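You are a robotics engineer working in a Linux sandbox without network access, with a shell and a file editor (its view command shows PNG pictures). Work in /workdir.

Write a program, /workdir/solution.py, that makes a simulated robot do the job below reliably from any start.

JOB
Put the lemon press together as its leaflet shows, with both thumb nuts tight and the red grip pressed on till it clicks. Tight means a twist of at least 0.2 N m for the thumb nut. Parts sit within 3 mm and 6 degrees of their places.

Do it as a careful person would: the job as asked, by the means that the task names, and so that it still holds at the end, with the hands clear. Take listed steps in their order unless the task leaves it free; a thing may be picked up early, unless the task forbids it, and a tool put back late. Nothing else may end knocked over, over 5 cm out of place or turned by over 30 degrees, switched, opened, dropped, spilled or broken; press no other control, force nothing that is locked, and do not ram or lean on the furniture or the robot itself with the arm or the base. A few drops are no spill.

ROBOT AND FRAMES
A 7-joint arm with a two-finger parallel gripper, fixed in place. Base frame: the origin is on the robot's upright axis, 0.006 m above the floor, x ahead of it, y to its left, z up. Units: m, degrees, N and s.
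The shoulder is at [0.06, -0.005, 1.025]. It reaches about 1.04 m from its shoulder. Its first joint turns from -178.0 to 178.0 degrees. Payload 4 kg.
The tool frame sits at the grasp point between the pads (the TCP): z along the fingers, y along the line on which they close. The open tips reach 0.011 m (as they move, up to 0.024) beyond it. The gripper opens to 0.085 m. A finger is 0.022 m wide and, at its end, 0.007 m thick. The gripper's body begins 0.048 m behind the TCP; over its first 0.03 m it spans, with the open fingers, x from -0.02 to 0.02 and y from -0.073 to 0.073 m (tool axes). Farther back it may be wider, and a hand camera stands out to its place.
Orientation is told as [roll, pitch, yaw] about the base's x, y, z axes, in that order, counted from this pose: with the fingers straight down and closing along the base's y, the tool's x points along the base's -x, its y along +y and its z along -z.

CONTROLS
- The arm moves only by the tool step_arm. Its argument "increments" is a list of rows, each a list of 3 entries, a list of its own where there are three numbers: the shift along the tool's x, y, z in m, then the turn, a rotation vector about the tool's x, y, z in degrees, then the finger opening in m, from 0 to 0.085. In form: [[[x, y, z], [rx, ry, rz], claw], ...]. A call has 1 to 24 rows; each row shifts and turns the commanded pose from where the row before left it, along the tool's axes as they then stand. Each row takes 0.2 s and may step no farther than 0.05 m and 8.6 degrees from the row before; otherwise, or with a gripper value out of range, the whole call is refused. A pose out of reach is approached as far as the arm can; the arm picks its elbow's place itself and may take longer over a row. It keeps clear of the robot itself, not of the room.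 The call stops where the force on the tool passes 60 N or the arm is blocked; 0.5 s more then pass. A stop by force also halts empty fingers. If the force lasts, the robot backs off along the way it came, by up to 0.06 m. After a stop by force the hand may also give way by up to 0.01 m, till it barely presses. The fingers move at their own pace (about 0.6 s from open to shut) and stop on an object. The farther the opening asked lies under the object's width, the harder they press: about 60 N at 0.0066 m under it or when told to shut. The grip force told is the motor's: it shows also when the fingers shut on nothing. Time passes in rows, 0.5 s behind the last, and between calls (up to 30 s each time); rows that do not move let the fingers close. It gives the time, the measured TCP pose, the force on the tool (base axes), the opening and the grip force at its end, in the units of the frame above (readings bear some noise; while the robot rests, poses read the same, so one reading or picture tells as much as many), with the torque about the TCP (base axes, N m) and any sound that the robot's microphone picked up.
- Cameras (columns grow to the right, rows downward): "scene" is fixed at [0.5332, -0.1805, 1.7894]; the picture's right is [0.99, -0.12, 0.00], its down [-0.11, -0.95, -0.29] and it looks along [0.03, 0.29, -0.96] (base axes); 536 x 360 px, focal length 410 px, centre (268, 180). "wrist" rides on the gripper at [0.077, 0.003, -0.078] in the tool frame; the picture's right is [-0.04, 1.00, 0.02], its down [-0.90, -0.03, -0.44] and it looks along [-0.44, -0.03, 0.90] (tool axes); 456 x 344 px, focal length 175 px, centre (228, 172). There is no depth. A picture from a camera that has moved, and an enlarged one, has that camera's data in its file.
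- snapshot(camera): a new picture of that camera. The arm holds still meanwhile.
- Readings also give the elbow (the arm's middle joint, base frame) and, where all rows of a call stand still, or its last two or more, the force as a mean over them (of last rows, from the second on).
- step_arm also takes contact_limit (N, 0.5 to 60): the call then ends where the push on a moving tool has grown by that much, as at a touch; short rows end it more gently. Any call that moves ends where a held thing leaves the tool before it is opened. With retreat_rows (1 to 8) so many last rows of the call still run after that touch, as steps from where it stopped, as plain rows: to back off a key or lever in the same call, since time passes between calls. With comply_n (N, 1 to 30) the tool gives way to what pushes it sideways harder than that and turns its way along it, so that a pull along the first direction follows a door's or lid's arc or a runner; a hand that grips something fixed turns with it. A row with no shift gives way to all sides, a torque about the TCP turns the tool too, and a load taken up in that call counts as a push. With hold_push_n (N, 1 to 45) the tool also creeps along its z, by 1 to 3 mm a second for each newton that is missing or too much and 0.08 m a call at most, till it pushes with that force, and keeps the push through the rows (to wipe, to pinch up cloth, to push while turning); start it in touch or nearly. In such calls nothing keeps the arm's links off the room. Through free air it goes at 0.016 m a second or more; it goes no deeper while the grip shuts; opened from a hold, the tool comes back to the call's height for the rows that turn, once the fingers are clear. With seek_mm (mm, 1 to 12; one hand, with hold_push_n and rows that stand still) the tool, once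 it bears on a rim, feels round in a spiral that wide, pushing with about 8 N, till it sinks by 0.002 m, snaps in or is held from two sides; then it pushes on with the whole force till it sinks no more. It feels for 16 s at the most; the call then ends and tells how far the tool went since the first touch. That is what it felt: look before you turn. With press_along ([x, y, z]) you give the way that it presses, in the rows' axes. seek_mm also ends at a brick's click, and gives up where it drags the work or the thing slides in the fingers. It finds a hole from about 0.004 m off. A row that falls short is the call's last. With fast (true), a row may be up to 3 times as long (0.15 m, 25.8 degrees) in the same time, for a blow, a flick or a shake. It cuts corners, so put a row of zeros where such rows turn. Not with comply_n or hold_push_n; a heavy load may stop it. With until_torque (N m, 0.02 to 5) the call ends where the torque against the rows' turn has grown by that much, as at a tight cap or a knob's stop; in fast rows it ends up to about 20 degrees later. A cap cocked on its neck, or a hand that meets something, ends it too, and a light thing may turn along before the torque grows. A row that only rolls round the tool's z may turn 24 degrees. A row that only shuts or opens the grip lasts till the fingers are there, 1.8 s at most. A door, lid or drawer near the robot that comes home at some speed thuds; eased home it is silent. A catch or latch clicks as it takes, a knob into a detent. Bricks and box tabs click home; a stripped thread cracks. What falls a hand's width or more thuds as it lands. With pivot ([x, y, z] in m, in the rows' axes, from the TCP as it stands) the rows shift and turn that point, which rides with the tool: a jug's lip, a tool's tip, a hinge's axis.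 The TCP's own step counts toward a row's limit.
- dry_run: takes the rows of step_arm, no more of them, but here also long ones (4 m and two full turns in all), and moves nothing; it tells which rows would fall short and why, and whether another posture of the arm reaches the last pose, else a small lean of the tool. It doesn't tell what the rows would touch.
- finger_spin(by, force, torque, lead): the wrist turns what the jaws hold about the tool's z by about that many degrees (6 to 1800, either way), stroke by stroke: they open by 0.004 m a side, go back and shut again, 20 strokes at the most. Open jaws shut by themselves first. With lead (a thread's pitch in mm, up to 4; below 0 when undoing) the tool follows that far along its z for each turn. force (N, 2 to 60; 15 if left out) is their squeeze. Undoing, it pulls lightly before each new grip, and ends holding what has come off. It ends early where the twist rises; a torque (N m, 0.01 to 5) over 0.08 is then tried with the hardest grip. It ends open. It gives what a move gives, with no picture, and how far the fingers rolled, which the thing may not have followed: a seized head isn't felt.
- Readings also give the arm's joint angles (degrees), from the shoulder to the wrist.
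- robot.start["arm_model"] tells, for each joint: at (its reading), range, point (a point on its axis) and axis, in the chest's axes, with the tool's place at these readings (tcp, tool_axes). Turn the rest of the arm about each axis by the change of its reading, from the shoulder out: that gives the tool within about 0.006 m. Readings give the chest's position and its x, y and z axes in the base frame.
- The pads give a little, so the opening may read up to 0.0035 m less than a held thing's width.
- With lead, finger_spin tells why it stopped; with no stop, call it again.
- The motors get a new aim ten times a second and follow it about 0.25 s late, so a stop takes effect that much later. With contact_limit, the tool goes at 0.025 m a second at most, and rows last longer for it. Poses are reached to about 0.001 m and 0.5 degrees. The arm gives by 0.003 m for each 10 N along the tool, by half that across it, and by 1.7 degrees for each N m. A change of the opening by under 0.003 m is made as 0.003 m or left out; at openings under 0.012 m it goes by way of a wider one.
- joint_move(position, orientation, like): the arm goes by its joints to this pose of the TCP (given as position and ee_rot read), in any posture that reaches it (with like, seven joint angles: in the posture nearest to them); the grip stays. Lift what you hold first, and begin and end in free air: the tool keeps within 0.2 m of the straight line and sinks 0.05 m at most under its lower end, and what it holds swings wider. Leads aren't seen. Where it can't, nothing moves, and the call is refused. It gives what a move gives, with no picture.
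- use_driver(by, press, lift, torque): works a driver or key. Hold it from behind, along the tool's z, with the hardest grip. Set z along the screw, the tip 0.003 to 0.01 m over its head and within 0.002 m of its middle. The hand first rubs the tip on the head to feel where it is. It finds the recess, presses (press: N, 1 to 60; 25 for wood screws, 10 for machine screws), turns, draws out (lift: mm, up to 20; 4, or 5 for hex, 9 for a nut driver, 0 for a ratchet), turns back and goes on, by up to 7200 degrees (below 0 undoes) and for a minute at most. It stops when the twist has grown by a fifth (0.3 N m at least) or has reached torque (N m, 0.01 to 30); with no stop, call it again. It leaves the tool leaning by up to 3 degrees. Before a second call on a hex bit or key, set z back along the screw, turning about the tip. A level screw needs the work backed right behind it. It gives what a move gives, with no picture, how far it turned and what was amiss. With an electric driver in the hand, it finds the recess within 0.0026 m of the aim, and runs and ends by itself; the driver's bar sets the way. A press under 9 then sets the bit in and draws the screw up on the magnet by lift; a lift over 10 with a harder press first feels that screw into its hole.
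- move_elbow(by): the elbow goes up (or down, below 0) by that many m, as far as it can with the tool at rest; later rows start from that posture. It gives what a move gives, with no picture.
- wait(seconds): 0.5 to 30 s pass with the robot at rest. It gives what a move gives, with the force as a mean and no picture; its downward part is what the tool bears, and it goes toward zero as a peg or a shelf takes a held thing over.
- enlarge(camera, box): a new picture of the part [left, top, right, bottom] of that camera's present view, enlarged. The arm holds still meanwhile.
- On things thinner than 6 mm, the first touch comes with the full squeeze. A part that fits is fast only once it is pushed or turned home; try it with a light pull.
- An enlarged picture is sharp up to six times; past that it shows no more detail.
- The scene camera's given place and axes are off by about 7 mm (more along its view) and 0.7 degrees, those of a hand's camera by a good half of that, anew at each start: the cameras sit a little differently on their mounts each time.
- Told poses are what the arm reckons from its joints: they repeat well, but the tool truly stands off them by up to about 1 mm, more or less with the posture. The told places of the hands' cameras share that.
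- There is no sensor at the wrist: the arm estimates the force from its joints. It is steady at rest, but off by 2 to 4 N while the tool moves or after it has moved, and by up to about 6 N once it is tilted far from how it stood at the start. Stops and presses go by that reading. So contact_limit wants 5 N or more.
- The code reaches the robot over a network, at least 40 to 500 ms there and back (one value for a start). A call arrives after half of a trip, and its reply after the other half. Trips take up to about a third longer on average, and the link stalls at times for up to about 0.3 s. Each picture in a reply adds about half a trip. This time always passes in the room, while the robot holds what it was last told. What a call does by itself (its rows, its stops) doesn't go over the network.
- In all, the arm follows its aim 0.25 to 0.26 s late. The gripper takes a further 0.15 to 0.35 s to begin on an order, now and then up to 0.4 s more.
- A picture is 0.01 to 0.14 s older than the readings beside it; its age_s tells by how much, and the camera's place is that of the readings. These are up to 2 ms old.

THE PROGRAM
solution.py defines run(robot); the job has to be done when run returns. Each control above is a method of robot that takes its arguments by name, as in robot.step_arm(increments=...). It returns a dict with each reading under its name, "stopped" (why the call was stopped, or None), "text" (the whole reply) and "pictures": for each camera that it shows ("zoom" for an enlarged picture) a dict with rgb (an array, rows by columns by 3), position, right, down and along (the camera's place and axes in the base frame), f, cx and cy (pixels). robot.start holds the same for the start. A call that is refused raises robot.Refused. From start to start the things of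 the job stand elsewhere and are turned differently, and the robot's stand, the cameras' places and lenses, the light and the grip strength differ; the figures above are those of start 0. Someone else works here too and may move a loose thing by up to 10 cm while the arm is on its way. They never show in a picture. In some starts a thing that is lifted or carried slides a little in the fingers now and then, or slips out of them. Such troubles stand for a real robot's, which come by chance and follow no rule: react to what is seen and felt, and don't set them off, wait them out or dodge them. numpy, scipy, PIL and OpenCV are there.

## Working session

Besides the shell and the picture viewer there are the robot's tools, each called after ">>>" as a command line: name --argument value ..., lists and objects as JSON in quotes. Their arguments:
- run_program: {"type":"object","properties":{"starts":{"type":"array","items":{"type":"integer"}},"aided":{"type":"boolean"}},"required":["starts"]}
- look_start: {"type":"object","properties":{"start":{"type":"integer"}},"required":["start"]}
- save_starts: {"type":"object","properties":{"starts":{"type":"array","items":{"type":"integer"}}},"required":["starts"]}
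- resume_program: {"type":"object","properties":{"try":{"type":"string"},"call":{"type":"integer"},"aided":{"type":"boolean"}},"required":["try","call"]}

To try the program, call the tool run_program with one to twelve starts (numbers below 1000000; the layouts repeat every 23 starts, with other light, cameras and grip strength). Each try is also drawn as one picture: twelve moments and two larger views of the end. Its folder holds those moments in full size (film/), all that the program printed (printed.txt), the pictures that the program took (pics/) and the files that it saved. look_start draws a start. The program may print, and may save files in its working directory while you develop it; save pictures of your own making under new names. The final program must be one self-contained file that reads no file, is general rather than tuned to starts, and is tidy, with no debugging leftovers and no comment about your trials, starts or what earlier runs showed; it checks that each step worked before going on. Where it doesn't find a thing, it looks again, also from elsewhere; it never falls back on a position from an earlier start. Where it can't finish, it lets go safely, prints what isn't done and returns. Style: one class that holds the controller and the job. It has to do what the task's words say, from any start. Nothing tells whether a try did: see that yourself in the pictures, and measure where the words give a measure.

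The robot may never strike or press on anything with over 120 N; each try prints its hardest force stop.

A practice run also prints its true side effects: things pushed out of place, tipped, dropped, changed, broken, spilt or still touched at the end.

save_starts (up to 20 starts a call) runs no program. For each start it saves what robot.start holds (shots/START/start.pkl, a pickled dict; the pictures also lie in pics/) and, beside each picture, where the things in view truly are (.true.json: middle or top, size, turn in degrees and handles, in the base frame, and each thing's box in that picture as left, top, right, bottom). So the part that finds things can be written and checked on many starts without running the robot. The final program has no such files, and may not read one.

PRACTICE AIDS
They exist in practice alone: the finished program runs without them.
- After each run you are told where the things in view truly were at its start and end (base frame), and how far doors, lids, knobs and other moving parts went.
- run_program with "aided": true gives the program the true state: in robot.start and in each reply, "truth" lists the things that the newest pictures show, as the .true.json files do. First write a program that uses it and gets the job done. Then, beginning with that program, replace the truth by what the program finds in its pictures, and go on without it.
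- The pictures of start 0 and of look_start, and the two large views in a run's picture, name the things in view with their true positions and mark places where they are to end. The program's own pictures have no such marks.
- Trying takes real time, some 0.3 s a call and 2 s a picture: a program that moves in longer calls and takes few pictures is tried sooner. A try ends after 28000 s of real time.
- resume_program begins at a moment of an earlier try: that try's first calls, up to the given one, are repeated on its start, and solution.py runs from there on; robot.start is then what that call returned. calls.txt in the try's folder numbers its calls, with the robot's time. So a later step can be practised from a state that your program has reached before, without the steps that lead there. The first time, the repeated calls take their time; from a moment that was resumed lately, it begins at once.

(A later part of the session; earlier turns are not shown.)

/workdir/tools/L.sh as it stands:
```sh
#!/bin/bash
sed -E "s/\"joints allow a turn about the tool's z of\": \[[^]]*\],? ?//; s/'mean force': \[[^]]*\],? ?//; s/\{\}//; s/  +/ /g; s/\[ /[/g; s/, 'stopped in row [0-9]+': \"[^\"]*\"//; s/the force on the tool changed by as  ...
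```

>>> run_program --starts '[0,3,7,8]' --aided true

```text
start 0: the program ran to its end; ended at 969 s after 1027 calls; force stops 0; side effects: none; picture: runs/013_start0/film.png
truly, at the start (base frame, m): lemon press base middle [0.612, 0.175, 0.827], turned 93.0 degrees; steel beaker middle [0.684, -0.071, 0.77], turned -67.0 degrees; short sleeve middle [0.206, 0.314, 0.763], turned 92.0 degrees; short sleeve middle [0.499, 0.335, 0.763], turned 41.0 degrees; ring bridge middle [0.277, 0.37, 0.757], turned 26.0 degrees; pip strainer middle [0.764, -0.189, 0.757], turned 22.0 degrees; reamer cone middle [0.764, -0.03, 0.763], turned 10.0 degrees; domed plunger middle [0.857, 0.009, 0.803], turned -60.0 degrees; long sleeve middle [0.397, 0.311, 0.785], turned 164.0 degrees; long sleeve middle [0.466, 0.361, 0.785], turned -30.0 degrees; crossbar middle [0.253, 0.448, 0.758], turned -145.0 degrees; guide bush middle [0.909, 0.091, 0.743], turned 138.0 degrees; thumb nut middle [0.486, 0.555, 0.742], turned -22.0 degrees; thumb nut middle [0.489, 0.426, 0.753], turned 97.0 degrees; palm grip middle [0.842, -0.163, 0.759], turned -77.0 degrees
truly, at the end (base frame, m): lemon press base middle [0.612, 0.175, 0.827], turned 93.0 degrees; steel beaker middle [0.612, 0.175, 0.777], turned -109.0 degrees; short sleeve middle [0.615, 0.108, 0.781], turned -106.0 degrees; ring bridge middle [0.612, 0.175, 0.814], turned -87.0 degrees; pip strainer middle [0.613, 0.174, 0.823], turned 9.0 degrees; domed plunger middle [0.615, 0.174, 0.88], turned 32.0 degrees; long sleeve middle [0.399, 0.311, 0.785], turned 164.0 degrees; long sleeve middle [0.468, 0.361, 0.785], turned -30.0 degrees; crossbar middle [0.255, 0.447, 0.758], turned -145.0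 degrees; guide bush middle [0.909, 0.091, 0.743], turned 138.0 degrees; thumb nut middle [0.486, 0.555, 0.742], turned -22.0 degrees; thumb nut middle [0.491, 0.426, 0.753], turned 97.0 degrees; palm grip middle [0.842, -0.163, 0.759], turned -77.0 degrees
reamer cone: it slipped out of the fingers
domed plunger: it does not sit right
domed plunger: it is nowhere to be seen
domed plunger: it is nowhere to be seen
domed plunger: it is nowhere to be seen
domed plunger: it is nowhere to be seen
domed plunger: it is nowhere to be seen
domed plunger: it is nowhere to be seen
domed plunger: it is nowhere to be seen
domed plunger: it is nowhere to be seen
domed plunger: it is nowhere to be seen
domed plunger: it is nowhere to be seen
domed plunger: it is nowhere to be seen
domed plunger: it is nowhere to be seen
domed plunger: it is nowhere to be seen
Stopped, as the domed plunger could not be fitted. Not done: domed plunger, long sleeve, long sleeve, crossbar, guide bush, thumb nut, thumb nut, palm grip

start 3: the program ran to its end; ended at 1252 s after 633 calls; force stops 0; side effects: none; picture: runs/013_start3/film.png
truly, at the start (base frame, m): lemon press base middle [0.484, 0.202, 0.824], turned -112.0 degrees; steel beaker middle [0.637, -0.098, 0.769], turned -170.0 degrees; short sleeve middle [0.526, 0.398, 0.762], turned 60.0 degrees; short sleeve middle [0.432, 0.314, 0.762], turned -139.0 degrees; ring bridge middle [0.251, 0.362, 0.756], turned -151.0 degrees; pip strainer middle [0.699, -0.155, 0.756], turned 67.0 degrees; reamer cone middle [0.752, -0.022, 0.762], turned -49.0 degrees; domed plunger middle [0.829, 0.022, 0.801], turned 159.0 degrees; long sleeve middle [0.338, 0.287, 0.783], turned -68.0 degrees; long sleeve middle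 [0.36, 0.332, 0.783], turned -66.0 degrees; crossbar middle [0.192, 0.435, 0.757], turned -176.0 degrees; guide bush middle [0.816, 0.082, 0.754], turned 154.0 degrees; thumb nut middle [0.393, 0.399, 0.752], turned -168.0 degrees; thumb nut middle [0.36, 0.46, 0.752], turned 127.0 degrees; palm grip middle [0.654, 0.005, 0.758], turned -44.0 degrees; peg board middle [0.287, 0.387, 0.746], turned -59.0 degrees
truly, at the end (base frame, m): lemon press base middle [0.484, 0.202, 0.824], turned -112.0 degrees; ring bridge middle [0.483, 0.202, 0.811], turned -112.0 degrees; pip strainer middle [0.483, 0.202, 0.82], turned 0.0 degrees; domed plunger middle [0.483, 0.202, 0.875], turned -132.0 degrees; long sleeve middle [0.459, 0.142, 0.853], turned 0.0 degrees; crossbar middle [0.483, 0.202, 0.897], turned -112.0 degrees; guide bush middle [0.482, 0.202, 0.902], turned 117.0 degrees; thumb nut middle [0.508, 0.262, 0.909], turned 164.0 degrees; thumb nut middle [0.459, 0.142, 0.909], turned -79.0 degrees; palm grip middle [0.483, 0.202, 0.937], turned -60.0 degrees
The lemon press is assembled.

start 7: the program ran to its end; ended at 717 s after 522 calls; force stops 17, the hardest at 103 N; side effects: press long is still touched; press bar is still touched; press nut is still touched; bowl board was pushed out of place; press nut was turned back after it was tightened; picture: runs/013_start7/film.png
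truly, at the start (base frame, m): lemon press base middle [0.487, -0.158, 0.833], turned -48.0 degrees; steel beaker middle [0.419, -0.466, 0.781], turned -26.0 degrees; short sleeve middle [0.469, 0.018, 0.784], turned 90.0 degrees; short sleeve middle [0.294, 0.027, 0.773], turned -32.0 degrees; ring bridge middle [0.406, 0.087, 0.767], turned -162.0 degrees; pip strainer middle [0.379, -0.568, 0.768], turned 12.0 degrees; reamer cone middle [0.558, -0.498, 0.775], turned 159.0 degrees; domed plunger middle [0.646, -0.557, 0.813], turned 16.0 degrees; long sleeve middle [0.387, 0.001, 0.794], turned 145.0 degrees; long sleeve middle [0.532, -0.006, 0.794], turned -52.0 degrees; crossbar middle [0.403, 0.164, 0.768], turned -178.0 degrees; guide bush middle [0.649, -0.456, 0.767], turned 146.0 degrees; thumb nut middle [0.598, 0.064, 0.763], turned 131.0 degrees; thumb nut middle [0.595, 0.127, 0.763], turned -177.0 degrees; palm grip middle [0.452, -0.565, 0.771], turned -10.0 degrees; peg board middle [0.462, 0.079, 0.758], turned -88.0 degrees
truly, at the end (base frame, m): lemon press base middle [0.515, -0.378, 0.833], turned 143.0 degrees; ring bridge middle [0.514, -0.378, 0.821], turned -37.0 degrees; pip strainer middle [0.514, -0.377, 0.83], turned -145.0 degrees; domed plunger middle [0.515, -0.377, 0.883], turned -140.0 degrees; long sleeve middle [0.565, -0.416, 0.862], turned 32.0 degrees; long sleeve middle [0.465, -0.34, 0.862], turned 70.0 degrees; crossbar middle [0.515, -0.378, 0.905], turned -37.0 degrees; guide bush middle [0.514, -0.378, 0.909], turned -55.0 degrees; thumb nut middle [0.595, 0.071, 0.763], turned 114.0 degrees; thumb nut middle [0.465, -0.341, 0.923], turned -66.0 degrees; palm grip middle [0.453, -0.645, 0.771], turned -17.0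 degrees; draining board middle [0.492, -0.61, 0.751], turned -96.0 degrees; lemon press leaflet middle [0.807, -0.13, 0.878], turned -80.0 degrees; peg board middle [0.462, 0.079, 0.758], turned -88.0 degrees
thumb nut: it came off its rod
thumb nut: it does not sit right
thumb nut: it sits askew in the fingers
thumb nut: the arm was stopped on its way
thumb nut: the arm was stopped on its way
thumb nut: the arm was stopped on its way
thumb nut: the arm was stopped on its way
thumb nut: the arm was stopped on its way
thumb nut: the arm was stopped on its way
thumb nut: the arm was stopped on its way
thumb nut: the arm was stopped on its way
thumb nut: the arm was stopped on its way
thumb nut: the arm was stopped on its way
thumb nut: the arm was stopped on its way
thumb nut: the arm was stopped on its way
thumb nut: the arm was stopped on its way
thumb nut: the arm was stopped on its way
Stopped, as the thumb nut could not be fitted. Not done: thumb nut, thumb nut, palm grip

start 8: the program ran to its end; ended at 1176 s after 644 calls; force stops 0; side effects: none; picture: runs/013_start8/film.png
truly, at the start (base frame, m): lemon press base middle [0.546, 0.296, 0.84], turned 34.0 degrees; steel beaker middle [0.635, 0.004, 0.784], turned -51.0 degrees; short sleeve middle [0.246, 0.256, 0.776], turned -40.0 degrees; short sleeve middle [0.204, 0.303, 0.787], turned 143.0 degrees; ring bridge middle [0.236, 0.435, 0.77], turned -149.0 degrees; pip strainer middle [0.687, -0.168, 0.77], turned 154.0 degrees; reamer cone middle [0.666, 0.064, 0.777], turned -150.0 degrees; domed plunger middle [0.842, 0.035, 0.817], turned -51.0 degrees; long sleeve middle [0.309, 0.362, 0.798], turned 24.0 degrees; long sleeve middle [0.368, 0.369, 0.798], turned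 0.0 degrees; crossbar middle [0.168, 0.49, 0.771], turned -159.0 degrees; guide bush middle [0.762, 0.161, 0.756], turned 22.0 degrees; thumb nut middle [0.471, 0.521, 0.754], turned -40.0 degrees; thumb nut middle [0.44, 0.575, 0.754], turned 99.0 degrees; palm grip middle [0.747, -0.099, 0.773], turned 112.0 degrees; lemon press leaflet middle [0.733, 0.409, 0.879], turned -52.0 degrees
truly, at the end (base frame, m): lemon press base middle [0.546, 0.296, 0.84], turned 34.0 degrees; ring bridge middle [0.546, 0.296, 0.826], turned -146.0 degrees; pip strainer middle [0.546, 0.297, 0.836], turned 142.0 degrees; domed plunger middle [0.546, 0.298, 0.893], turned -1.0 degrees; crossbar middle [0.546, 0.297, 0.915], turned -146.0 degrees; guide bush middle [0.546, 0.297, 0.92], turned 147.0 degrees; thumb nut middle [0.491, 0.259, 0.928], turned 124.0 degrees; thumb nut middle [0.601, 0.333, 0.928], turned 93.0 degrees; palm grip middle [0.546, 0.298, 0.956], turned -108.0 degrees
steel beaker: it is not where it was seen
The lemon press is assembled.
```

```bash
cd /workdir; tools/L.sh runs/013_start7 > /tmp/l7; grep -n '=====\|!!!!!' /tmp/l7 | head -24; n=$(grep -n '===== thumb nut' /tmp/l7 | head -1 | cut -d: -f1); sed -n "$n,$((n+85))p" /tmp/l7 | cut -c1-230
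```

```text
34:===== short sleeve cpu 28
76:===== short sleeve cpu 30
120:===== steel beaker cpu 33
161:===== ring bridge cpu 35
203:===== pip strainer cpu 36
244:===== reamer cone cpu 38
283:===== domed plunger cpu 41
321:===== long sleeve cpu 42
362:===== long sleeve cpu 45
403:===== crossbar cpu 47
444:===== guide bush cpu 49
483:===== thumb nut cpu 51
517:!!!!! thumb nut RuntimeError('it came off its rod')
523:!!!!! thumb nut RuntimeError('it does not sit right')
540:!!!!! thumb nut RuntimeError('it sits askew in the fingers')
542:!!!!! thumb nut RuntimeError('the arm was stopped on its way')
544:!!!!! thumb nut RuntimeError('the arm was stopped on its way')
546:!!!!! thumb nut RuntimeError('the arm was stopped on its way')
548:!!!!! thumb nut RuntimeError('the arm was stopped on its way')
550:!!!!! thumb nut RuntimeError('the arm was stopped on its way')
552:!!!!! thumb nut RuntimeError('the arm was stopped on its way')
554:!!!!! thumb nut RuntimeError('the arm was stopped on its way')
556:!!!!! thumb nut RuntimeError('the arm was stopped on its way')
558:!!!!! thumb nut RuntimeError('the arm was stopped on its way')
===== thumb nut cpu 51
 plan thumb nut cost 0.773 pitch 0 open 0.043 aside False lean 0.0 r 0.552
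#458 t607 travel<inspect n10 [632.6 140.8 862.9] e[-1. 0.8 -0.8] 0.3 F[-2 3 1] o43.2 g0 
#460 t609 travel<inspect n2 [558.6 113.6 864.1] e[0.4 0.3 0.4] 0.3 F[-2 2 0] o43.2 g0 
 inspect.measure thumb nut p202 d=[-1. 2.9 1.3] r=[0. -0. -1.2] lean 0 sup 0.82 weak 0.79 ev 95 vs truth [-0.1 2.5 1. ] tilt 0
 plan thumb nut cost 0.675 pitch 0 open 0.043 aside False lean 0.0 r 0.552
#462 t611 travel<take n3 [594.9 129.9 806.6] e[0. 0.4 0.7] 0.1 F[1 1 0] o43.2 g0 
 sight_loose.fit thumb nut p203 d=[0.1 0.6 0. ] r=[0. -0. -0.] lean 0 sup 0.85 weak 0.74 ev 48 vs truth [0. 3.1 1. ] tilt 0
#464 t613 settle<take n1 [595.1 129.9 806.3] e[0.1 -0.2 0.4] 0.1 F[-1 0 -2] o43.2 g0 
#465 t614 descend<take n6 [594.6 129.5 784.3] e[-0.4 -0.6 -0.3] 0.1 F[-3 1 1] o43.2 g0 
 sight_loose.fit thumb nut p204 d=[-0.3 0. -0. ] r=[0. -0. -0.] lean 0 sup 0.84 weak 0.74 ev 45 vs truth [-0.3 3.1 0.9] tilt 0
#467 t616 set_claw<take n1 [594.7 129.4 784.8] e[-0.3 -0.7 0.2] 0.1 F[-3 1 1] o26.5 g44 
#468 t618 take<fetch n5 [594.6 129.5 825.3] e[-0.4 -0.6 0.7] 0.1 F[0 0 1] o26.5 g44 
 sight_held.fit thumb nut p205 d=[-0. -1. 0.] r=[-0. 0.1 0.2] lean 0 sup 0.80 weak 0.70 ev 39 vs truth [-0.6 3.5 0.4] tilt 0
 sight_held.best_fit thumb nut p205 d=[0. -1. -0.] r=[-0. 0.3 0.5] lean 0 sup 0.82 weak 0.71 ev 39 vs truth [-0.6 3.5 0.5] tilt 0
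#470 t622 travel<sight_seat n16 [495. -234.6 959.6] e[-1. -0.8 0. ] 0.3 F[-1 0 0] o26.5 g43 
#473 t624 travel<sight_seat n3 [562.6 -173.4 959.6] e[-0.3 0.3 0. ] 0.3 F[-2 1 0] o26.5 g43 
 sight_seat.fit base p209 d=[-1.1 0.4 0.4] r=[0. 0. -0.1] lean 0 sup 0.47 weak 0.34 ev 257 vs truth [-1.1 3.1 0.3] tilt 0
 sight_seat.fit rod p209 d=[-0. -0.1 0.1] r=[0. 0. -0.] lean 0 sup 0.72 weak 0.65 ev 78 
 sight_held.fit thumb nut p210 d=[0.1 0.5 0. ] r=[0. 0. 0.2] lean 0 sup 0.76 weak 0.68 ev 36 vs truth [-1.5 3.5 0.7] tilt 0
 sight_held.best_fit thumb nut p210 d=[0.2 0.5 -0.1] r=[0. 0.2 0.5] lean 0 sup 0.77 weak 0.69 ev 36 vs truth [-1.4 3.4 0.8] tilt 0
#477 t627 travel<put n2 [527.9 -203.4 960.2] e[-0.7 -0.4 0.2] 0.3 F[0 2 2] o26.5 g44 
 put.fit base p211 d=[-0. -0.4 0.1] r=[0. 0. 0.2] lean 0 sup 0.45 weak 0.28 ev 86 vs truth [-1.1 2.7 0.4] tilt 0
 insert drop 0.0
#479 t628 descend<insert n1 [528.4 -203.4 956.1] e[0.1 -0.2 0.2] 0.1 F[0 3 1] o26.5 g44 
 sight_held.fit thumb nut p212 d=[-0.2 -0.3 -0.1] r=[-0. 0. 0.2] lean 0 sup 0.67 weak 0.54 ev 32 vs truth [-1.5 2.9 0.3] tilt 0
 sight_held.best_fit thumb nut p212 d=[-0.1 -0.4 -0.2] r=[0. 0.1 0.5] lean 0 sup 0.67 weak 0.55 ev 32 vs truth [-1.4 2.8 0.4] tilt 0
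#481 t629 settle<insert n1 [528.3 -203.4 956.3] e[-0.2 0. 0.2] 0.1 F[0 3 1] o26.5 g43 
#482 t632 descend<insert n13 [528.2 -203.3 944.9] e[-0.3 0.1 7.2] 0.1 F[-2 2 1] o26.5 g43 {'stopped': "stopped in row 12: touch"}
#483 t634 descend<insert n5 [528.1 -203.3 944.9] e[-0.4 0.1 7. ] 0.4 F[-2 2 1] o26.5 g42 {'stopped': "stopped in row 4: touch"}
 foot 185.571 of 178.0
#484 t655 spin_nut<screw_down n0 [530.2 -204.9 944.7] e[1.7 -1.5 -0.2] 60.1 F[-1 -1 0] o38.4 g0 {'fingers rolled': 240.0, 'strokes': 3}
#485 t656 set_claw<screw_down n1 [530.2 -204.9 944.7] e[0. 0. 0.] 0.0 F[-1 -1 0] o38.4 g0 
 screw_down.best_fit thumb nut p213 d=[-0. 0. 0.4] r=[0. 0. -2.6] lean 0 sup 0.12 weak 0.05 ev 7 vs truth [-1.7 3. 1.5] tilt 0
!!!!! thumb nut RuntimeError('it came off its rod')
#487 t658 rise<carry_out n5 [529.3 -205.2 1025. ] e[-0.9 -0.3 0.2] 0.1 F[-1 2 2] o38.4 g0 
#488 t659 travel<check_seat n2 [486.7 -191.5 1024.3] e[-0.2 -0.3 -0.6] 0.1 F[0 3 0] o38.4 g0 
#490 t660 travel<check_seat n3 [572.7 -218.6 1024. ] e[0.1 0.3 -0.9] 0.3 F[-2 0 2] o38.4 g0 
 check_seat.measure thumb nut p215 d=[3.4 -0.2 5.7] r=[-0. -0. -5.7] lean 0 sup 0.55 weak 0.42 ev 61 vs truth [2. 2.7 -0.3] tilt 0
 check_seat.measure thumb nut p215 d=[3.7 -0.4 -1.3] r=[-0.2 0.4 -5.7] lean 0 sup 0.55 weak 0.42 ev 61 vs truth [2. 2.7 -0.2] tilt 0
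!!!!! thumb nut RuntimeError('it does not sit right')
#492 t662 rise<carry_out n1 [572.5 -218.6 1025.6] e[-0.1 0.1 0.8] 0.1 F[-1 2 2] o38.4 g0 
 plan thumb nut cost 1.429 pitch 0 open 0.043 aside False lean 0.001 r 0.512
#493 t665 travel<inspect n12 [538.4 -162.7 1024.1] e[-0.1 0.2 0.3] 0.4 F[-1 0 -1] o42.5 g0 
#495 t667 travel<inspect n3 [525.9 -242.5 1024. ] e[0.3 -0.7 0.2] 0.3 F[0 1 1] o42.5 g0 
 inspect.measure thumb nut p217 d=[-4.1 -1.8 0.7] r=[0. -0. -0.3] lean 0 sup 0.70 weak 0.66 ev 81 vs truth [-2. 0.9 0.5] tilt 0
 plan thumb nut cost 1.194 pitch 0 open 0.043 aside False lean 0.001 r 0.509
#497 t669 travel<take n3 [527.7 -203.8 964.7] e[-0.3 0.3 -0.7] 0.3 F[-2 0 -1] o42.5 g0 
 sight_loose.fit thumb nut p218 d=[-0.6 0.2 0.1] r=[0. -0. -0.] lean 0 sup 0.83 weak 0.71 ev 45 vs truth [-2.6 1.1 0.5] tilt 0
#499 t670 settle<take n1 [528.2 -204.4 965.5] e[0.8 -0.5 0. ] 0.1 F[-3 3 0] o42.5 g0 
#500 t671 settle<take n1 [527.3 -203.4 965.4] e[-0.1 0.5 -0.1] 0.2 F[-1 2 -1] o42.5 g0 
#501 t673 descend<take n6 [527.5 -203.6 944.1] e[0.1 0.3 -0.5] 0.1 F[-2 0 0] o42.5 g0 
 sight_loose.fit thumb nut p219 d=[-0.4 0.2 0. ] r=[0. -0. -0.] lean 0 sup 0.79 weak 0.69 ev 41 vs truth [-3. 1.2 0.6] tilt 0
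#503 t675 set_claw<take n1 [527.4 -204.1 944.3] e[0. -0.2 -0.3] 0.2 F[-1 0 0] o26.9 g43 
#504 t678 take<fetch n5 [527.2 -203.9 983.1] e[-0.2 0. -1.5] 0.5 F[-1 3 -22] o26.5 g41 
 sight_held.fit thumb nut p220 d=[0.5 -1.2 0.1] r=[-0. 0. 0.2] lean 0 sup 0.22 weak 0.13 ev 10 vs truth [-2.8 2.2 4.3] tilt 16
 sight_held.best_fit thumb nut p220 d=[-1.2 -0.9 3.9] r=[-0. 0.2 -0.1] lean 0 sup 0.25 weak 0.20 ev 12 vs truth [-4.5 2.2 0.5] tilt 16
!!!!! thumb nut RuntimeError('it sits askew in the fingers')
#506 t680 travel<set_aside n12 [555.9 -338.3 944. ] e[7. 79. 141.] 4.5 F[0 5 -18] o25.5 g32 {'stopped': 'stopped in row 10: the force on the tool passed its limit at 103 N (the readings are from after the stop); the commanded pose
!!!!! thumb nut RuntimeError('the arm was stopped on its way')
#507 t682 travel<set_aside n7 [466.3 -360.8 933.3] e[67.4 -3.5 130.3] 5.2 F[-3 3 -7] o25.2 g30 {'stopped': 'stopped in row 5: the force on the tool passed its limit at 85 N (the readings are from after the stop); the commanded pos
!!!!! thumb nut RuntimeError('the arm was stopped on its way')
#508 t684 travel<set_aside n6 [422.6 -405.3 933.3] e[63.7 22. 130.3] 5.5 F[-2 1 -9] o25.2 g30 {'stopped': 'stopped in row 5: the force on the tool passed its limit at 72 N (the readings are from after the stop); the commanded pose
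!!!!! thumb nut RuntimeError('the arm was stopped on its way')
#509 t686 travel<set_aside n13 [481. -419.1 932.8] e[-37.4 -1.3 129.8] 41.2 F[-1 4 -6] o25.5 g31 {'stopped': 'stopped in row 8: the force on the tool passed its limit at 69 N (the readings are from after the stop); the commanded p
!!!!! thumb nut RuntimeError('the arm was stopped on its way')
#510 t688 travel<set_aside n8 [493.4 -427.8 932.6] e[4.5 -10.5 129.6] 15.6 F[-3 2 -4] o25.2 g31 {'stopped': 'stopped in row 7: the force on the tool passed its limit at 75 N (the readings are from after the stop); the commanded po
!!!!! thumb nut RuntimeError('the arm was stopped on its way')
#511 t690 travel<set_aside n11 [447.1 -382.7 932.2] e[48.7 -54.9 129.2] 31.8 F[-3 1 -6] o25.8 g36 {'stopped': 'stopped in row 8: the force on the tool passed its limit at 79 N (the readings are from after the stop); the commanded 
!!!!! thumb nut RuntimeError('the arm was stopped on its way')
#512 t692 travel<set_aside n15 [445.3 -380.7 931.8] e[16.5 -33.7 128.8] 51.7 F[-2 2 -3] o25.5 g34 {'stopped': 'stopped in row 9: the force on the tool passed its limit at 70 N (the readings are from after the stop); the commanded 
!!!!! thumb nut RuntimeError('the arm was stopped on its way')
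#513 t694 travel<set_aside n7 [538.7 -372.4 932. ] e[-60.2 -35.1 129. ] 7.0 F[-2 -2 -3] o25.5 g33 {'stopped': 'stopped in row 5: the force on the tool passed its limit at 80 N (the readings are from after the stop); the commanded 
!!!!! thumb nut RuntimeError('the arm was stopped on its way')
#514 t696 travel<set_aside n13 [560.6 -363.2 932. ] e[-7.8 -15.4 129. ] 39.2 F[-1 4 -4] o25.5 g34 {'stopped': 'stopped in row 8: the force on the tool passed its limit at 67 N (the readings are from after the stop); the commanded 
!!!!! thumb nut RuntimeError('the arm was stopped on its way')
#515 t699 travel<set_aside n12 [547.3 -421.5 931.1] e[29.3 26.1 128.1] 32.8 F[-3 1 -5] o25.8 g43 {'stopped': 'stopped in row 9: the force on the tool passed its limit at 74 N (the readings are from after the stop); the commanded p
!!!!! thumb nut RuntimeError('the arm was stopped on its way')
#516 t701 travel<set_aside n15 [484. -366.4 930.9] e[85.1 -69.1 127.9] 47.6 F[-2 2 -4] o25.5 g32 {'stopped': 'stopped in row 9: the force on the tool passed its limit at 67 N (the readings are from after the stop); the commanded p
!!!!! thumb nut RuntimeError('the arm was stopped on its way')
#517 t703 travel<set_aside n9 [529.1 -365.9 931. ] e[-9.8 -18.6 128. ] 18.3 F[-3 3 -5] o25.5 g31 {'stopped': 'stopped in row 7: the force on the tool passed its limit at 76 N (the readings are from after the stop); the commanded p
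!!!!! thumb nut RuntimeError('the arm was stopped on its way')
#518 t706 travel<set_aside n10 [585.1 -344.2 930.6] e[-23.7 -37.2 127.6] 23.6 F[-3 4 -3] o25.5 g31 {'stopped': 'stopped in row 7: the force on the tool passed its limit at 72 N (the readings are from after the stop); the commanded
!!!!! thumb nut RuntimeError('the arm was stopped on its way')
#519 t708 travel<set_aside n9 [434.6 -296.7 895.7] e[95.7 -39.4 92.7] 9.1 F[0 0 -15] o26.5 g50 {'stopped': 'stopped in row 7: the force on the tool passed its limit at 78 N (the readings are from after the stop); the commanded pos
!!!!! thumb nut RuntimeError('the arm was stopped on its way')
```

```bash
cd /workdir && cat tools/common.py | head -80; grep -v '^#' /tmp/l7 | sed -n 1,75p | cut -c1-170
```

```text
import glob,pickle,sys,os
os.environ.setdefault('OPENBLAS_NUM_THREADS','1')
exec(compile(''.join(open(f).read() for f in sorted(glob.glob('/workdir/src/*.py'))),'ALL','exec'))
_mv=make_view
def make_view(p,m): return _mv({'load':[],**p},m)
np.set_printoptions(suppress=True,linewidth=170,precision=4)
def oldviews(run,mount):
    L=pickle.load(open(run+'/log.pkl','rb'))
    out=[]
    for v in L:
        v=dict(v,tool=frame(v['tp'],v['tR']),opening=.085); w=make_view(v,np.array(mount)*1e-3); w.tag=v['tag']; w.truth=v['truth']; out.append(w)
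    return out
def draw(things,view,sc=1.0,others=(),gain=True,crop=None,size=300):
    im=view.rgb[:,:,::-1].astype(np.float32)
    if gain: im=255*np.clip(im/np.percentile(im,99.5),0,1)**.7
    im=im.astype(np.uint8); o=np.zeros(2)
    if crop is not None:
        u=project(view,to_world(crop,crop.solid.skin[:,:3]))[0]; u=np.clip(u,0,im.shape[1::-1]); h=max((u.max(0)-u.min(0)).max()*.65,12); o=(u.max(0)+u.min(0))/2-h; sc=size/2/h
        im=cv2.warpAffine(im,np.array([[sc,0,(.5-o[0])*sc-.5],[0,sc,(.5-o[1])*sc-.5]]),(size,size),flags=cv2.INTER_CUBIC)
    else: im=cv2.resize(im,None,fx=sc,fy=sc,interpolation=cv2.INTER_CUBIC)
    for t in things:
        m=edge_matches(t,view,1*MM,others)
        if m is None: continue
        ok=(m.quality*np.exp(-.5*(m.offset/np.hypot(.6*m.size,t.rough)[:,None])**2)).max(1)
        for p,k in zip(m.pixels,ok):
            q=np.round((p+.5-o)*sc-.5).astype(int); cv2.rectangle(im,tuple(map(int,q)),tuple(map(int,q+(1 if im.shape[0]>400 else 0))),(0,255,0) if k>.35 else (255,0,255),-1)
    return im
def mosaic(ims,cols,out='/workdir/pics/m.png'):
    H=max(i.shape[0] for i in ims); W=max(i.shape[1] for i in ims)
    m=np.zeros(((len(ims)+cols-1)//cols*H,cols*W,3),np.uint8)
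    for k,i in enumerate(ims): m[k//cols*H:k//cols*H+i.shape[0],k%cols*W:k%cols*W+i.shape[1]]=i
    cv2.imwrite(out,m)
def label(im,s):
    cv2.putText(im,s,(3,12),0,0.42,(0,0,0),3); cv2.putText(im,s,(3,12),0,0.42,(0,255,255),1); return im
def shapefit(build,par,free,groups,iters=5,rough=.2*MM,fd=None):
    """groups: list of (pose, views, scale); fits shape params `free` and each group's xyz+yaw"""
    par=dict(par); fd=leeway(4,4,0,3) if fd is None else fd
    T=[SimpleNamespace(solid=build(SimpleNamespace(**par)),pose=g[0],scale=g[2],rough=rough) for g in groups]
    T=[fit(t,g[1],fd,4*MM) for t,g in zip(T,groups)]; p0=np.array([par[k] for k in free],float); nf=len(fd)
    for it in range(iters):
        sg=max(rough*1.2,1.2*MM*.55**it); obs=[]
        for gi,(t,g) in enumerate(zip(T,groups)):
            for v in g[1]:
                m=edge_matches(t,v,3*sg,())
                if m is None: continue
                w=m.quality*np.exp(-.5*(m.offset/sg)**2); k=w.argmax(1); i=np.arange(len(k)); ok=w[i,k]>.15
                obs.append((gi,v,(m.pixels+m.normal*(m.offset[i,k]/m.size)[:,None])[ok],m.pixels[ok],m.normal[ok],np.sqrt(w[i,k]*m.weight)[ok],m.size[ok]))
        def state(x):
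            q=dict(par); q.update({k:par[k]+d for k,d in zip(free,x)}); S=build(SimpleNamespace(**q)); out=[]
            for gi,t in enumerate(T):
                c=x[len(free)+nf*gi:][:nf]@fd/4
                out.append(SimpleNamespace(solid=S,pose=frame(t.pose[:3,3]+c[:3],spin(c[3:6])@t.pose[:3,:3]),scale=t.scale,rough=rough))
            return q,out
        def res(x):
            q,TT=state(x); r=[(np.array([q[k] for k in free])-p0)*.15,x[len(free):]*.05]
            for gi,v,u,u0,n,w,sz in obs:
                t=TT[gi]; P,A,W=edges_seen(t.solid,to_local(t,v.eye)); pp=project(v,to_world(t,P))[0]; a=unit(project(v,to_world(t,P+A*1e-4))[0]-pp)
                j=cKDTree(pp).query(u0,k=6)[1]; nn=a[j][...,::-1]*[1,-1]; d=((pp[j]-u0[:,None])*nn).sum(2); cs=(nn*n[:,None]).sum(2)
                b=(abs(d)+.1*np.linalg.norm(pp[j]-u0[:,None],axis=2)+20*(1-abs(cs))).argmin(1); i=np.arange(len(b))
                d=(d*np.sign(cs))[i,b]*sz/MM; d[abs(d)>.25]=0
                r.append(w*(d-((u-u0)*n).sum(1)*sz/MM))
            return np.concatenate(r)
        x=np.zeros(len(free)+nf*len(T)); r0=res(x)
        J=np.array([(res(x+.1*e)-r0)/.1 for e in np.eye(len(x))]).T
        x=-np.linalg.lstsq(J,r0,rcond=None)[0]; par,T=state(x)
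    T=[fit(t,g[1],fd,1*MM) for t,g in zip(T,groups)]
    print({k:round(float(par[k]),2) for k in free},'rms %.2f'%np.sqrt(np.mean(r0**2)),[(t.pose[:3,3].round(4).tolist(),round(float(t.support),2)) for t in T])
    return par,T
SURVEYS=['/workdir/runs/007_start0','/workdir/runs/006_start24']+['/workdir/runs/007_start%d'%i for i in range(2,12)]
REL=[1,.965,.9856,.9715,.9912,.9658,1.0062,.9453,.9965,.9453,.9839,.9537]
def survey(i):
    run=SURVEYS[i]; L=pickle.load(open(run+'/log.pkl','rb')); m,P=pickle.load(open(run+'/cal.pkl','rb'))
    V=[make_view(p,m) for p in L]
    for v,p in zip(V,L): v.tag=p['tag']
    return V,P,truethings(alltruth(L),.977*REL[i])
def truethings(truth,s):
    T=[]
    for n,ts in truth.items():
        n=n.replace('lemon press ','')
        if n in KINDS:
 stock ring bridge [407. 87. 767.] lean 0 merit 0.56 vs truth [0.8 -0.2 -0.2] tilt 0
 stock crossbar [404. 164. 767.] lean 0 merit 0.45 vs truth [1.3 0.5 -0.8] tilt 0
 stock pip strainer [380. -568. 768.] lean 0 merit 0.56 vs truth [0.7 -0.2 -0.4] tilt 0
 stock domed plunger [647. -557. 814.] lean 0 merit 0.27 vs truth [0.6 -0.1 0.7] tilt 0
 stock steel beaker [420. -467. 780.] lean 0 merit 0.52 vs truth [0.7 -0.9 -1.1] tilt 0
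 stock palm grip [452. -565. 770.] lean 0 merit 0.67 vs truth [0.2 -0.5 -0.7] tilt 0
 stock reamer cone [559. -498. 776.] lean 0 merit 0.60 vs truth [0.6 0.1 0.8] tilt 0
 stock guide bush [651. -457. 765.] lean 0 merit 0.38 vs truth [1.6 -0.6 -1.8] tilt 0
 stock thumb nut [596. 127. 763.] lean 0 merit 0.45 vs truth [0.9 -0.3 -0.3] tilt 0
 stock thumb nut [599. 64. 762.] lean 0 merit 0.44 vs truth [0.5 0.2 -1.3] tilt 0
 stock short sleeve [470. 18. 783.] lean 0 merit 0.44 vs truth [0.6 0. -0.5] tilt 0
 stock short sleeve [295. 27. 772.] lean 0 merit 0.33 vs truth [1.4 0.1 -1.3] tilt 0
 stock long sleeve [533. -6. 794.] lean 0 merit 0.33 vs truth [1. 0.3 -0. ] tilt 0
 stock long sleeve [387. 2. 793.] lean 0 merit 0.29 vs truth [-0.1 0.6 -1.4] tilt 0
===== short sleeve cpu 28
 plan short sleeve cost 8.835 pitch -40 open 0.033 aside False lean 0.0 r 0.238
 inspect.measure short sleeve p42 d=[-0.9 -1.9 3.8] r=[0. 0. -0.1] lean 0 sup 0.71 weak 0.62 ev 127 vs truth [0.4 -1.8 2.5] tilt 0
 plan short sleeve cost 8.314 pitch -40 open 0.033 aside False lean 0.0 r 0.236
 sight_loose.fit short sleeve p43 d=[-0.1 0. 0.2] r=[0. 0. 0.] lean 0 sup 0.77 weak 0.72 ev 65 vs truth [0.3 -1.8 2.7] tilt 0
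 sight_loose.fit short sleeve p44 d=[-0.1 -0.4 -0.3] r=[0. 0. 0.] lean 0 sup 0.80 weak 0.72 ev 65 vs truth [0.2 -2.2 2.4] tilt 0
 sight_held.fit short sleeve p45 d=[0.4 0. 0.1] r=[-0.1 0. 0.1] lean 0 sup 0.68 weak 0.52 ev 42 vs truth [0.4 -1.6 2.8] tilt 1
 sight_held.best_fit short sleeve p45 d=[0.3 0.1 0.3] r=[-0.4 0.1 0.3] lean 1 sup 0.70 weak 0.52 ev 43 vs truth [0.4 -1.8 2.7] tilt 1
 sight_seat.fit base p49 d=[-0. 0.4 0.6] r=[0. 0. -0.1] lean 0 sup 0.41 weak 0.25 ev 510 vs truth [1.4 1.1 0.8] tilt 0
 sight_seat.fit rod p49 d=[0.4 1.2 1.3] r=[0. 0. 0.] lean 0 sup 0.50 weak 0.43 ev 64 
 sight_held.fit short sleeve p50 d=[-0.7 0. 0.1] r=[-0. 0. 0.] lean 0 sup 0.68 weak 0.58 ev 41 vs truth [1.1 1.7 2.2] tilt 0
 sight_held.best_fit short sleeve p50 d=[-0.7 0.1 0.1] r=[-0.1 0.2 0.1] lean 0 sup 0.69 weak 0.59 ev 42 vs truth [1.2 1.9 2.2] tilt 0
 put.fit base p51 d=[0.3 -0.4 0.5] r=[0. 0. -0.1] lean 0 sup 0.50 weak 0.35 ev 275 vs truth [1.7 0.7 1.3] tilt 0
 insert drop 0.0
 sight_held.fit short sleeve p52 d=[0.1 -0.2 0.1] r=[-0. 0. 0.] lean 0 sup 0.66 weak 0.59 ev 40 vs truth [1.5 2. 2.2] tilt 0
 sight_held.best_fit short sleeve p52 d=[0.1 -0.1 0.2] r=[-0.1 0.1 0.1] lean 0 sup 0.65 weak 0.55 ev 40 vs truth [1.6 2.2 2.1] tilt 0
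 foot 19.949 of 18.0
 check_seat.measure short sleeve p54 d=[0.4 -0.9 1.7] r=[-0. 0. -0.] lean 0 sup 0.70 weak 0.62 ev 114 vs truth [0.5 1.1 2.5] tilt 0
 check_seat.measure short sleeve p54 d=[-0.3 -1.7 -0.1] r=[-0. 0.2 -0. ] lean 0 sup 0.70 weak 0.62 ev 114 vs truth [0.5 1.1 2.5] tilt 0
===== short sleeve cpu 30
 plan short sleeve cost 9.322 pitch -40 open 0.033 aside False lean 0.0 r 0.41
 inspect.measure short sleeve p56 d=[-0.7 -1.4 2.9] r=[0. -0. -0.1] lean 0 sup 0.76 weak 0.67 ev 136 vs truth [-0.1 -1.3 2.4] tilt 0
 plan short sleeve cost 8.612 pitch -40 open 0.033 aside False lean 0.0 r 0.409
 sight_loose.fit short sleeve p57 d=[-0.5 -0.3 -0. ] r=[0. 0. 0.] lean 0 sup 0.75 weak 0.64 ev 64 vs truth [-0.6 -1.6 2.4] tilt 0
 sight_loose.fit short sleeve p58 d=[0.3 -0.4 -0.1] r=[0. 0. 0.] lean 0 sup 0.78 weak 0.67 ev 63 vs truth [-0.4 -2.1 2.3] tilt 0
 sight_held.fit short sleeve p59 d=[0.1 -0.4 0.1] r=[-0.1 0. 0.1] lean 0 sup 0.68 weak 0.52 ev 42 vs truth [0.3 -1.9 2.9] tilt 0
 sight_held.best_fit short sleeve p59 d=[0.1 -0.3 0.1] r=[-0.3 0. 0.3] lean 0 sup 0.71 weak 0.56 ev 45 vs truth [0.2 -2. 2.9] tilt 0
 sight_seat.fit base p63 d=[0.3 -0.1 1.6] r=[0. 0. -0.5] lean 0 sup 0.43 weak 0.33 ev 279 vs truth [0.6 1.1 2.4] tilt 0
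 sight_seat.fit rod p63 d=[0.1 0.3 -0. ] r=[0. 0. 0.] lean 0 sup 0.48 weak 0.44 ev 62 
 sight_held.fit short sleeve p64 d=[-0.6 -0. -0.2] r=[-0. 0.1 0. ] lean 0 sup 0.70 weak 0.59 ev 42 vs truth [1. 2.4 2.4] tilt 0
 sight_held.best_fit short sleeve p64 d=[-0.5 -0. -0.3] r=[-0.1 0.2 0.1] lean 0 sup 0.73 weak 0.65 ev 44 vs truth [1. 2.3 2.5] tilt 0
 put.fit base p65 d=[0.4 -0.6 0.2] r=[0. 0. 0.9] lean 0 sup 0.51 weak 0.19 ev 140 vs truth [1. 0.5 2.6] tilt 0
 insert drop 0.0
 sight_held.fit short sleeve p66 d=[0.1 0.1 0.1] r=[-0. -0. 0.] lean 0 sup 0.77 weak 0.65 ev 47 vs truth [1.1 1.8 2.1] tilt 0
 sight_held.best_fit short sleeve p66 d=[0.1 0.1 0.1] r=[-0.1 0. 0.1] lean 0 sup 0.77 weak 0.66 ev 47 vs truth [1.1 1.8 2.1] tilt 0
 foot 18.684 of 18.0
 check_seat.measure short sleeve p68 d=[0. -1.6 0.9] r=[-0. 0. -0.] lean 0 sup 0.69 weak 0.63 ev 113 vs truth [1.3 -0. 3.3] tilt 0
 check_seat.measure short sleeve p68 d=[-0.1 -1.6 0.3] r=[-0.3 -0. -0. ] lean 0 sup 0.69 weak 0.63 ev 113 vs truth [1.3 -0. 3.3] tilt 0
===== steel beaker cpu 33
 plan steel beaker cost 1.978 pitch 0 open 0.066 aside False lean 0.0 r 0.585
 inspect.measure steel beaker p70 d=[0.7 3.5 2.3] r=[-0. 0. -0.] lean 0 sup 0.71 weak 0.66 ev 202 vs truth [1.4 2.6 1.2] tilt 0
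 plan steel beaker cost 1.778 pitch 0 open 0.066 aside False lean 0.0 r 0.583
 sight_loose.fit steel beaker p71 d=[-0.1 0.9 0.1] r=[0. 0. 0.] lean 0 sup 0.68 weak 0.64 ev 93 vs truth [1.3 3.5 1.2] tilt 0
 sight_loose.fit steel beaker p72 d=[0.3 0.2 0.1] r=[0. 0. 0.] lean 0 sup 0.72 weak 0.68 ev 98 vs truth [1.6 3.7 1.3] tilt 0
 sight_held.fit steel beaker p73 d=[0.1 -0.8 -0. ] r=[0.1 0.3 0. ] lean 0 sup 0.77 weak 0.71 ev 93 vs truth [2.2 4.3 1.2] tilt 0
 sight_held.best_fit steel beaker p73 d=[0.3 -0.9 -0.1] r=[0.1 0.4 0. ] lean 0 sup 0.77 weak 0.72 ev 93 vs truth [2.2 4.2 1.2] tilt 0
 sight_seat.fit base p77 d=[-1.2 -0.4 -1. ] r=[0. 0. 0.9] lean 0 sup 0.50 weak 0.42 ev 645 vs truth [-0.5 0.6 1.4] tilt 0
 sight_seat.fit base p77 d=[0. -0. -0.] r=[0. 0. 0.] lean 0 sup 0.63 weak 0.59 ev 290 vs truth [-0.5 0.6 1.4] tilt 0
 sight_held.fit steel beaker p78 d=[0.9 -0. 0. ] r=[0. 0.1 0. ] lean 0 sup 0.72 weak 0.66 ev 88 vs truth [-3.1 0.8 1.3] tilt 0
 sight_held.best_fit steel beaker p78 d=[1.1 0. -0.1] r=[-0. 0.2 0. ] lean 0 sup 0.72 weak 0.66 ev 88 vs truth [-3. 0.8 1.5] tilt 0
 put.fit base p79 d=[0.2 0.1 -0.3] r=[0. 0. -0.2] lean 0 sup 0.54 weak 0.39 ev 217 vs truth [-0.4 0.7 1.1] tilt 0
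 insert drop 0.0
 sight_held.fit steel beaker p80 d=[0.2 0.2 -0.2] r=[-0.1 0.1 0. ] lean 0 sup 0.76 weak 0.71 ev 93 vs truth [-4.1 0.7 1.2] tilt 0
 sight_held.best_fit steel beaker p80 d=[0.4 0.2 -0.4] r=[-0.1 0.3 0. ] lean 0 sup 0.77 weak 0.72 ev 94 vs truth [-3.9 0.7 1.4] tilt 0
 foot 18.72 of 18.0
 check_seat.measure steel beaker p82 d=[-0.9 0. 0.6] r=[-0. -0. 0.] lean 0 sup 0.67 weak 0.63 ev 196 vs truth [-2.4 0.7 1.3] tilt 0
 check_seat.measure steel beaker p82 d=[0.3 -0.1 -0.1] r=[0.1 -0.6 0. ] lean 0 sup 0.67 weak 0.63 ev 196 vs truth [-2.4 0.7 1.3] tilt 0
===== ring bridge cpu 35
 plan ring bridge cost 3.702 pitch 0 open 0.085 aside False lean 0.0 r 0.359
 inspect.measure ring bridge p84 d=[-2.9 -2.1 0.6] r=[0. 0. -0.1] lean 0 sup 0.71 weak 0.67 ev 355 vs truth [-2.1 -2.3 0.5] tilt 0
 plan ring bridge cost 3.377 pitch 0 open 0.085 aside False lean 0.0 r 0.355
```

```bash
cd /workdir; cat src/22_calibrate.py; sed -n 80,120p tools/common.py; cat tools/t_cal.py tools/stat.py
```

```text
def feature_tracks(views):
    """Features seen in three views or more: view, pixel and track of each."""
    sift = cv2.SIFT_create(900, contrastThreshold=0.015,
                           enable_precise_upscale=True)
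    pixels, rays, looks = [], [], []
    for view in views:
        grey = cv2.cvtColor(view.rgb, cv2.COLOR_RGB2GRAY)
        grey = cv2.convertScaleAbs(grey, alpha=220 / np.percentile(grey + 1.0, 99))
        keys, look = sift.detectAndCompute(grey, None)
        pixels.append(np.array([key.pt for key in keys]).reshape(-1, 2))
        looks.append(unit(np.sqrt(look)) if keys else np.zeros((0, 128)))
        rays.append(ray_of(view, pixels[-1]))
    first = np.cumsum([0] + [len(p) for p in pixels])
    links = [np.zeros((0, 2), int)]
    for i, j in itertools.combinations(range(len(views)), 2):
        baseline = views[j].eye - views[i].eye
        if np.linalg.norm(baseline) < 0.01 or min(len(rays[i]), len(rays[j])) < 5:
            continue
        likeness = looks[i] @ looks[j].T
        a, b = np.arange(len(likeness)), likeness.argmax(1)
        best = likeness[a, b]
        likeness[a, b] = 0
        normal = np.cross(rays[i], rays[j][b])
        depth = ((np.cross(baseline, rays[j][b]) * normal).sum(1)
                 / ((normal ** 2).sum(1) + 1e-12))
        height = views[i].eye[2] + depth * rays[i][:, 2]
        good = ((1 - best < 0.55 * (1 - likeness.max(1))) & (depth > 0.14)
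                & (abs(unit(normal) @ baseline) < 0.015)
                & (height > WORK_HEIGHTS[0]) & (height < WORK_HEIGHTS[1]))
        links.append(np.c_[a + first[i], b + first[j]][good])
    links = np.vstack(links)
    graph = coo_matrix((np.ones(len(links)), links.T), (first[-1],) * 2)
    track = connected_components(graph, directed=False)[1]
    keep = np.bincount(track)[track] >= 3
    source = np.repeat(np.arange(len(views)), np.diff(first))
    return source[keep], np.vstack(pixels)[keep], track[keep]


def calibrate(pictures):
    """The error of the camera's mount, and the places of the features seen.

    A bundle adjustment, in which each stop of the arm may be a little off too.
    """
    views = [make_view(picture, np.zeros(6)) for picture in pictures]
    source, pixels, track = feature_tracks(views)
    eyes, axes, focal, centre = (
        np.array([getattr(view, name) for view in views])[source]
        for name in ("eye", "axes", "f", "centre"))
    stop = np.unique(eyes.round(3), axis=0, return_inverse=True)[1].ravel() + 1
    track = np.unique(track, return_inverse=True)[1]
    seen = np.c_[(pixels - centre) / focal[:, None], np.ones(len(track))]
    prior = np.vstack([np.repeat([7, 4], 3)]
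                      + [np.repeat([0.7, 0.3], 3)] * stop.max()) * MM
    error = np.zeros_like(prior)
    trust = np.ones(len(track))
    rows = np.arange(len(track))
    by_track = coo_matrix((trust, (track, rows))).tocsr()

    def summed(terms):
        total = by_track @ (terms.reshape(len(track), -1) * trust[:, None])
        return total.reshape(-1, *terms.shape[1:])

    for limit in (30, 15, 8, 5, 3, 2, 1.5, 1.5, 1.5, 1.5):
        total = error[0] + error[stop]
        eye = eyes + np.einsum("ni,nij->nj", total[:, 3:], axes)
        look = spin(total[:, :3]) @ axes
        flat = (np.eye(3)[:2] - seen[:, :2, None] * UP) * focal[:, None, None]
        depth = np.ones(len(track))
        for _ in range(2):
            slope = flat / depth[:, None, None]
            by_point = slope @ look
            square = by_point.transpose(0, 2, 1) @ by_point
            doubt = np.linalg.inv(summed(square) + 1e-9 * np.eye(3))
            points = (doubt @ summed(square @ eye[..., None]))[..., 0]
            local = np.einsum("nij,nj->ni", look, points[track] - eye)
            depth = np.maximum(local[:, 2], 0.1)
        miss = slope @ local[..., None]
        worst = np.zeros(len(points))
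        np.maximum.at(worst, track, np.linalg.norm(miss, axis=(1, 2)))
        by_error = np.zeros((len(track), len(error), 6, 2))
        by_error[rows, stop] = by_error[:, 0] = np.concatenate(
            [np.cross(local[:, None], slope), -slope], 2).transpose(0, 2, 1)
        by_error = by_error.reshape(len(track), -1, 2)
        mixed = summed(by_error @ by_point)
        weighted, over = by_error * trust[:, None, None], ([0, 2], [0, 2])
        stiffness = (np.tensordot(weighted, by_error, over)
                     - np.tensordot(mixed @ doubt, mixed, over))
        hold = (0.2 * limit / prior.ravel()) ** 2
        if limit < 30:
            error -= np.linalg.solve(
                stiffness + np.diag(hold), hold * error.ravel()
                + (weighted @ miss).sum((0, 2))).reshape(-1, 6)
        trust = ((worst[track] < limit) + 1e-6) / np.sqrt(
            1 + (miss ** 2).sum((1, 2)) / (0.25 * limit) ** 2)
    firm = (worst < 1.5) & (np.trace(doubt, axis1=1, axis2=2) < (6 * MM) ** 2)
    return error[0], points[firm]


def leaflet_among(features, table):
    """The slanted sheet that most features above the table lie on, as a thing."""
    high = features[features[:, 2] > table + 0.03]
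    if len(high) < 20:
        return None
    a, b, c = high[np.random.default_rng(0).integers(len(high), size=(3, 400))]
    normals = unit(np.cross(b - a, c - a))
    near = abs(high @ normals.T - (a * normals).sum(1)) < 4 * MM
    steep = np.linalg.norm(normals * LEVEL, axis=1) > 0.5
    points = high[near[:, (near.sum(0) * steep).argmax()]]
    points = points[cKDTree(points).query(points, 4)[0][:, 3] < 0.07]
    if len(points) < 15:
        return None
    normal = np.linalg.svd(points - points.mean(0), False)[2][2]
    across = unit(np.cross(UP, normal))
    pose = frame(points.mean(0), np.c_[across, np.cross(normal, across), normal])
    x, y, _ = apply(inverse(pose), points).T / MM
    left, right, top = x.min() - 30, x.max() + 30, y.max() + 80
    foot = (table - pose[2, 3]) / pose[2, 1] / MM
    sheet = np.array([[left, foot], [right, foot], [right, top], [left, top]])
    return SimpleNamespace(solid=plate([sheet / 3], 0, 1), pose=pose, scale=3)


        if n in KINDS:
            for t in ts:
                h=KINDS[n].height*s; th=make_thing(n,frame([*t['centre'][:2],(t['centre'][2]-h/2+t['foot_top_z'][0]+t['foot_top_z'][1]-h)/3],turn('z',t['yaw'])),s); th.tilt=t['tilt']; th.t=t; T.append(th)
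    return T
def alltruth(L):
    tr={}
    for p in L:
        for n,ts in p['truth'].items():
            if len(ts)>=len(tr.get(n,[])): tr[n]=ts
    return tr
def loadlog(run):
    if not os.path.exists(run): run=glob.glob('/workdir/runs/*'+run.replace('_','_start'))[0]
    return pickle.load(open(run+'/log.pkl','rb'))
def logpic(p): return dict(p,rgb=cv2.imdecode(p['rgb'],1)) if p['rgb'].ndim<3 else p
def logview(p,mount=None):
    v=make_view(logpic(p),p['mount'] if mount is None else mount); v.tag=p['tag']; v.truth=p['truth']
    for k in ('held','press','loose'): setattr(v,k,[make_thing(*t) for t in p.get(k,[])])
    return v
exec(open('/workdir/tools/common.py').read())
import time
ims=[]
for run in sys.argv[1:]:
    L=pickle.load(open(run+'/log.pkl','rb')); t=time.time()
    m,P=calibrate(L); dt=time.time()-t
    b=L[-1]['truth']['lemon press base'][0]
    h,e=np.histogram(P[:,2],np.arange(.7,.8,.001)); pk=[(round(e[i]+.0005,4),int(h[i-1:i+2].sum())) for i in range(2,len(h)-2) if h[i]==h[max(i-4,0):i+5].max() and h[i]>8]
    print(run,(m*1e3).round(2),len(P),'%.1fs'%dt,b['foot_top_z'][0],[(float(a),b) for a,b in pk],flush=True)
    pickle.dump((m,P),open(run+'/cal.pkl','wb'))
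    im=np.zeros((400,400,3),np.uint8)
    for p in P:
        c=cv2.applyColorMap(np.uint8([[np.clip((p[2]-b['foot_top_z'][0])/.28*255+20,0,255)]]),cv2.COLORMAP_TURBO)[0,0]
        cv2.circle(im,(int(200-p[1]*220),int(330-p[0]*220)),1,c.tolist(),-1)
    for n,ts in L[-1]['truth'].items():
        for t in ts: cv2.circle(im,(int(200-t['centre'][1]*220),int(330-t['centre'][0]*220)),int(t.get('size',[0,0])[1]*110)+1,(255,255,255),1)
    ims.append(label(im,run[9:]))
mosaic(ims,4)
import re,sys,glob,numpy as np
np.set_printoptions(suppress=True,linewidth=200,precision=2)
R={}
for pat in sys.argv[2:]:
  for f in glob.glob('/workdir/runs/'+pat+'/log.txt'):
    for l in open(f):
        m=re.match(r'  (.*?) p\d+ d=\[(.*?)\] r=\[(.*?)\] sup (\S+) ev (\S+)',l)
        if m and re.match(sys.argv[1],m[1]): R.setdefault(m[1],[]).append([*map(float,(m[2]+' '+m[3]).split()),float(m[4]),float(m[5])])
for k,r in sorted(R.items()):
    r=np.array(r); print('%-26s n%3d'%(k,len(r)),'d',np.median(r[:,:3],0),'mad',1.48*np.median(abs(r[:,:3]-np.median(r[:,:3],0)),0),'r',np.median(r[:,3:5],0),'sup',np.percentile(r[:,6],[0,10,50]),'ev %d'%np.median(r[:,7]))
```

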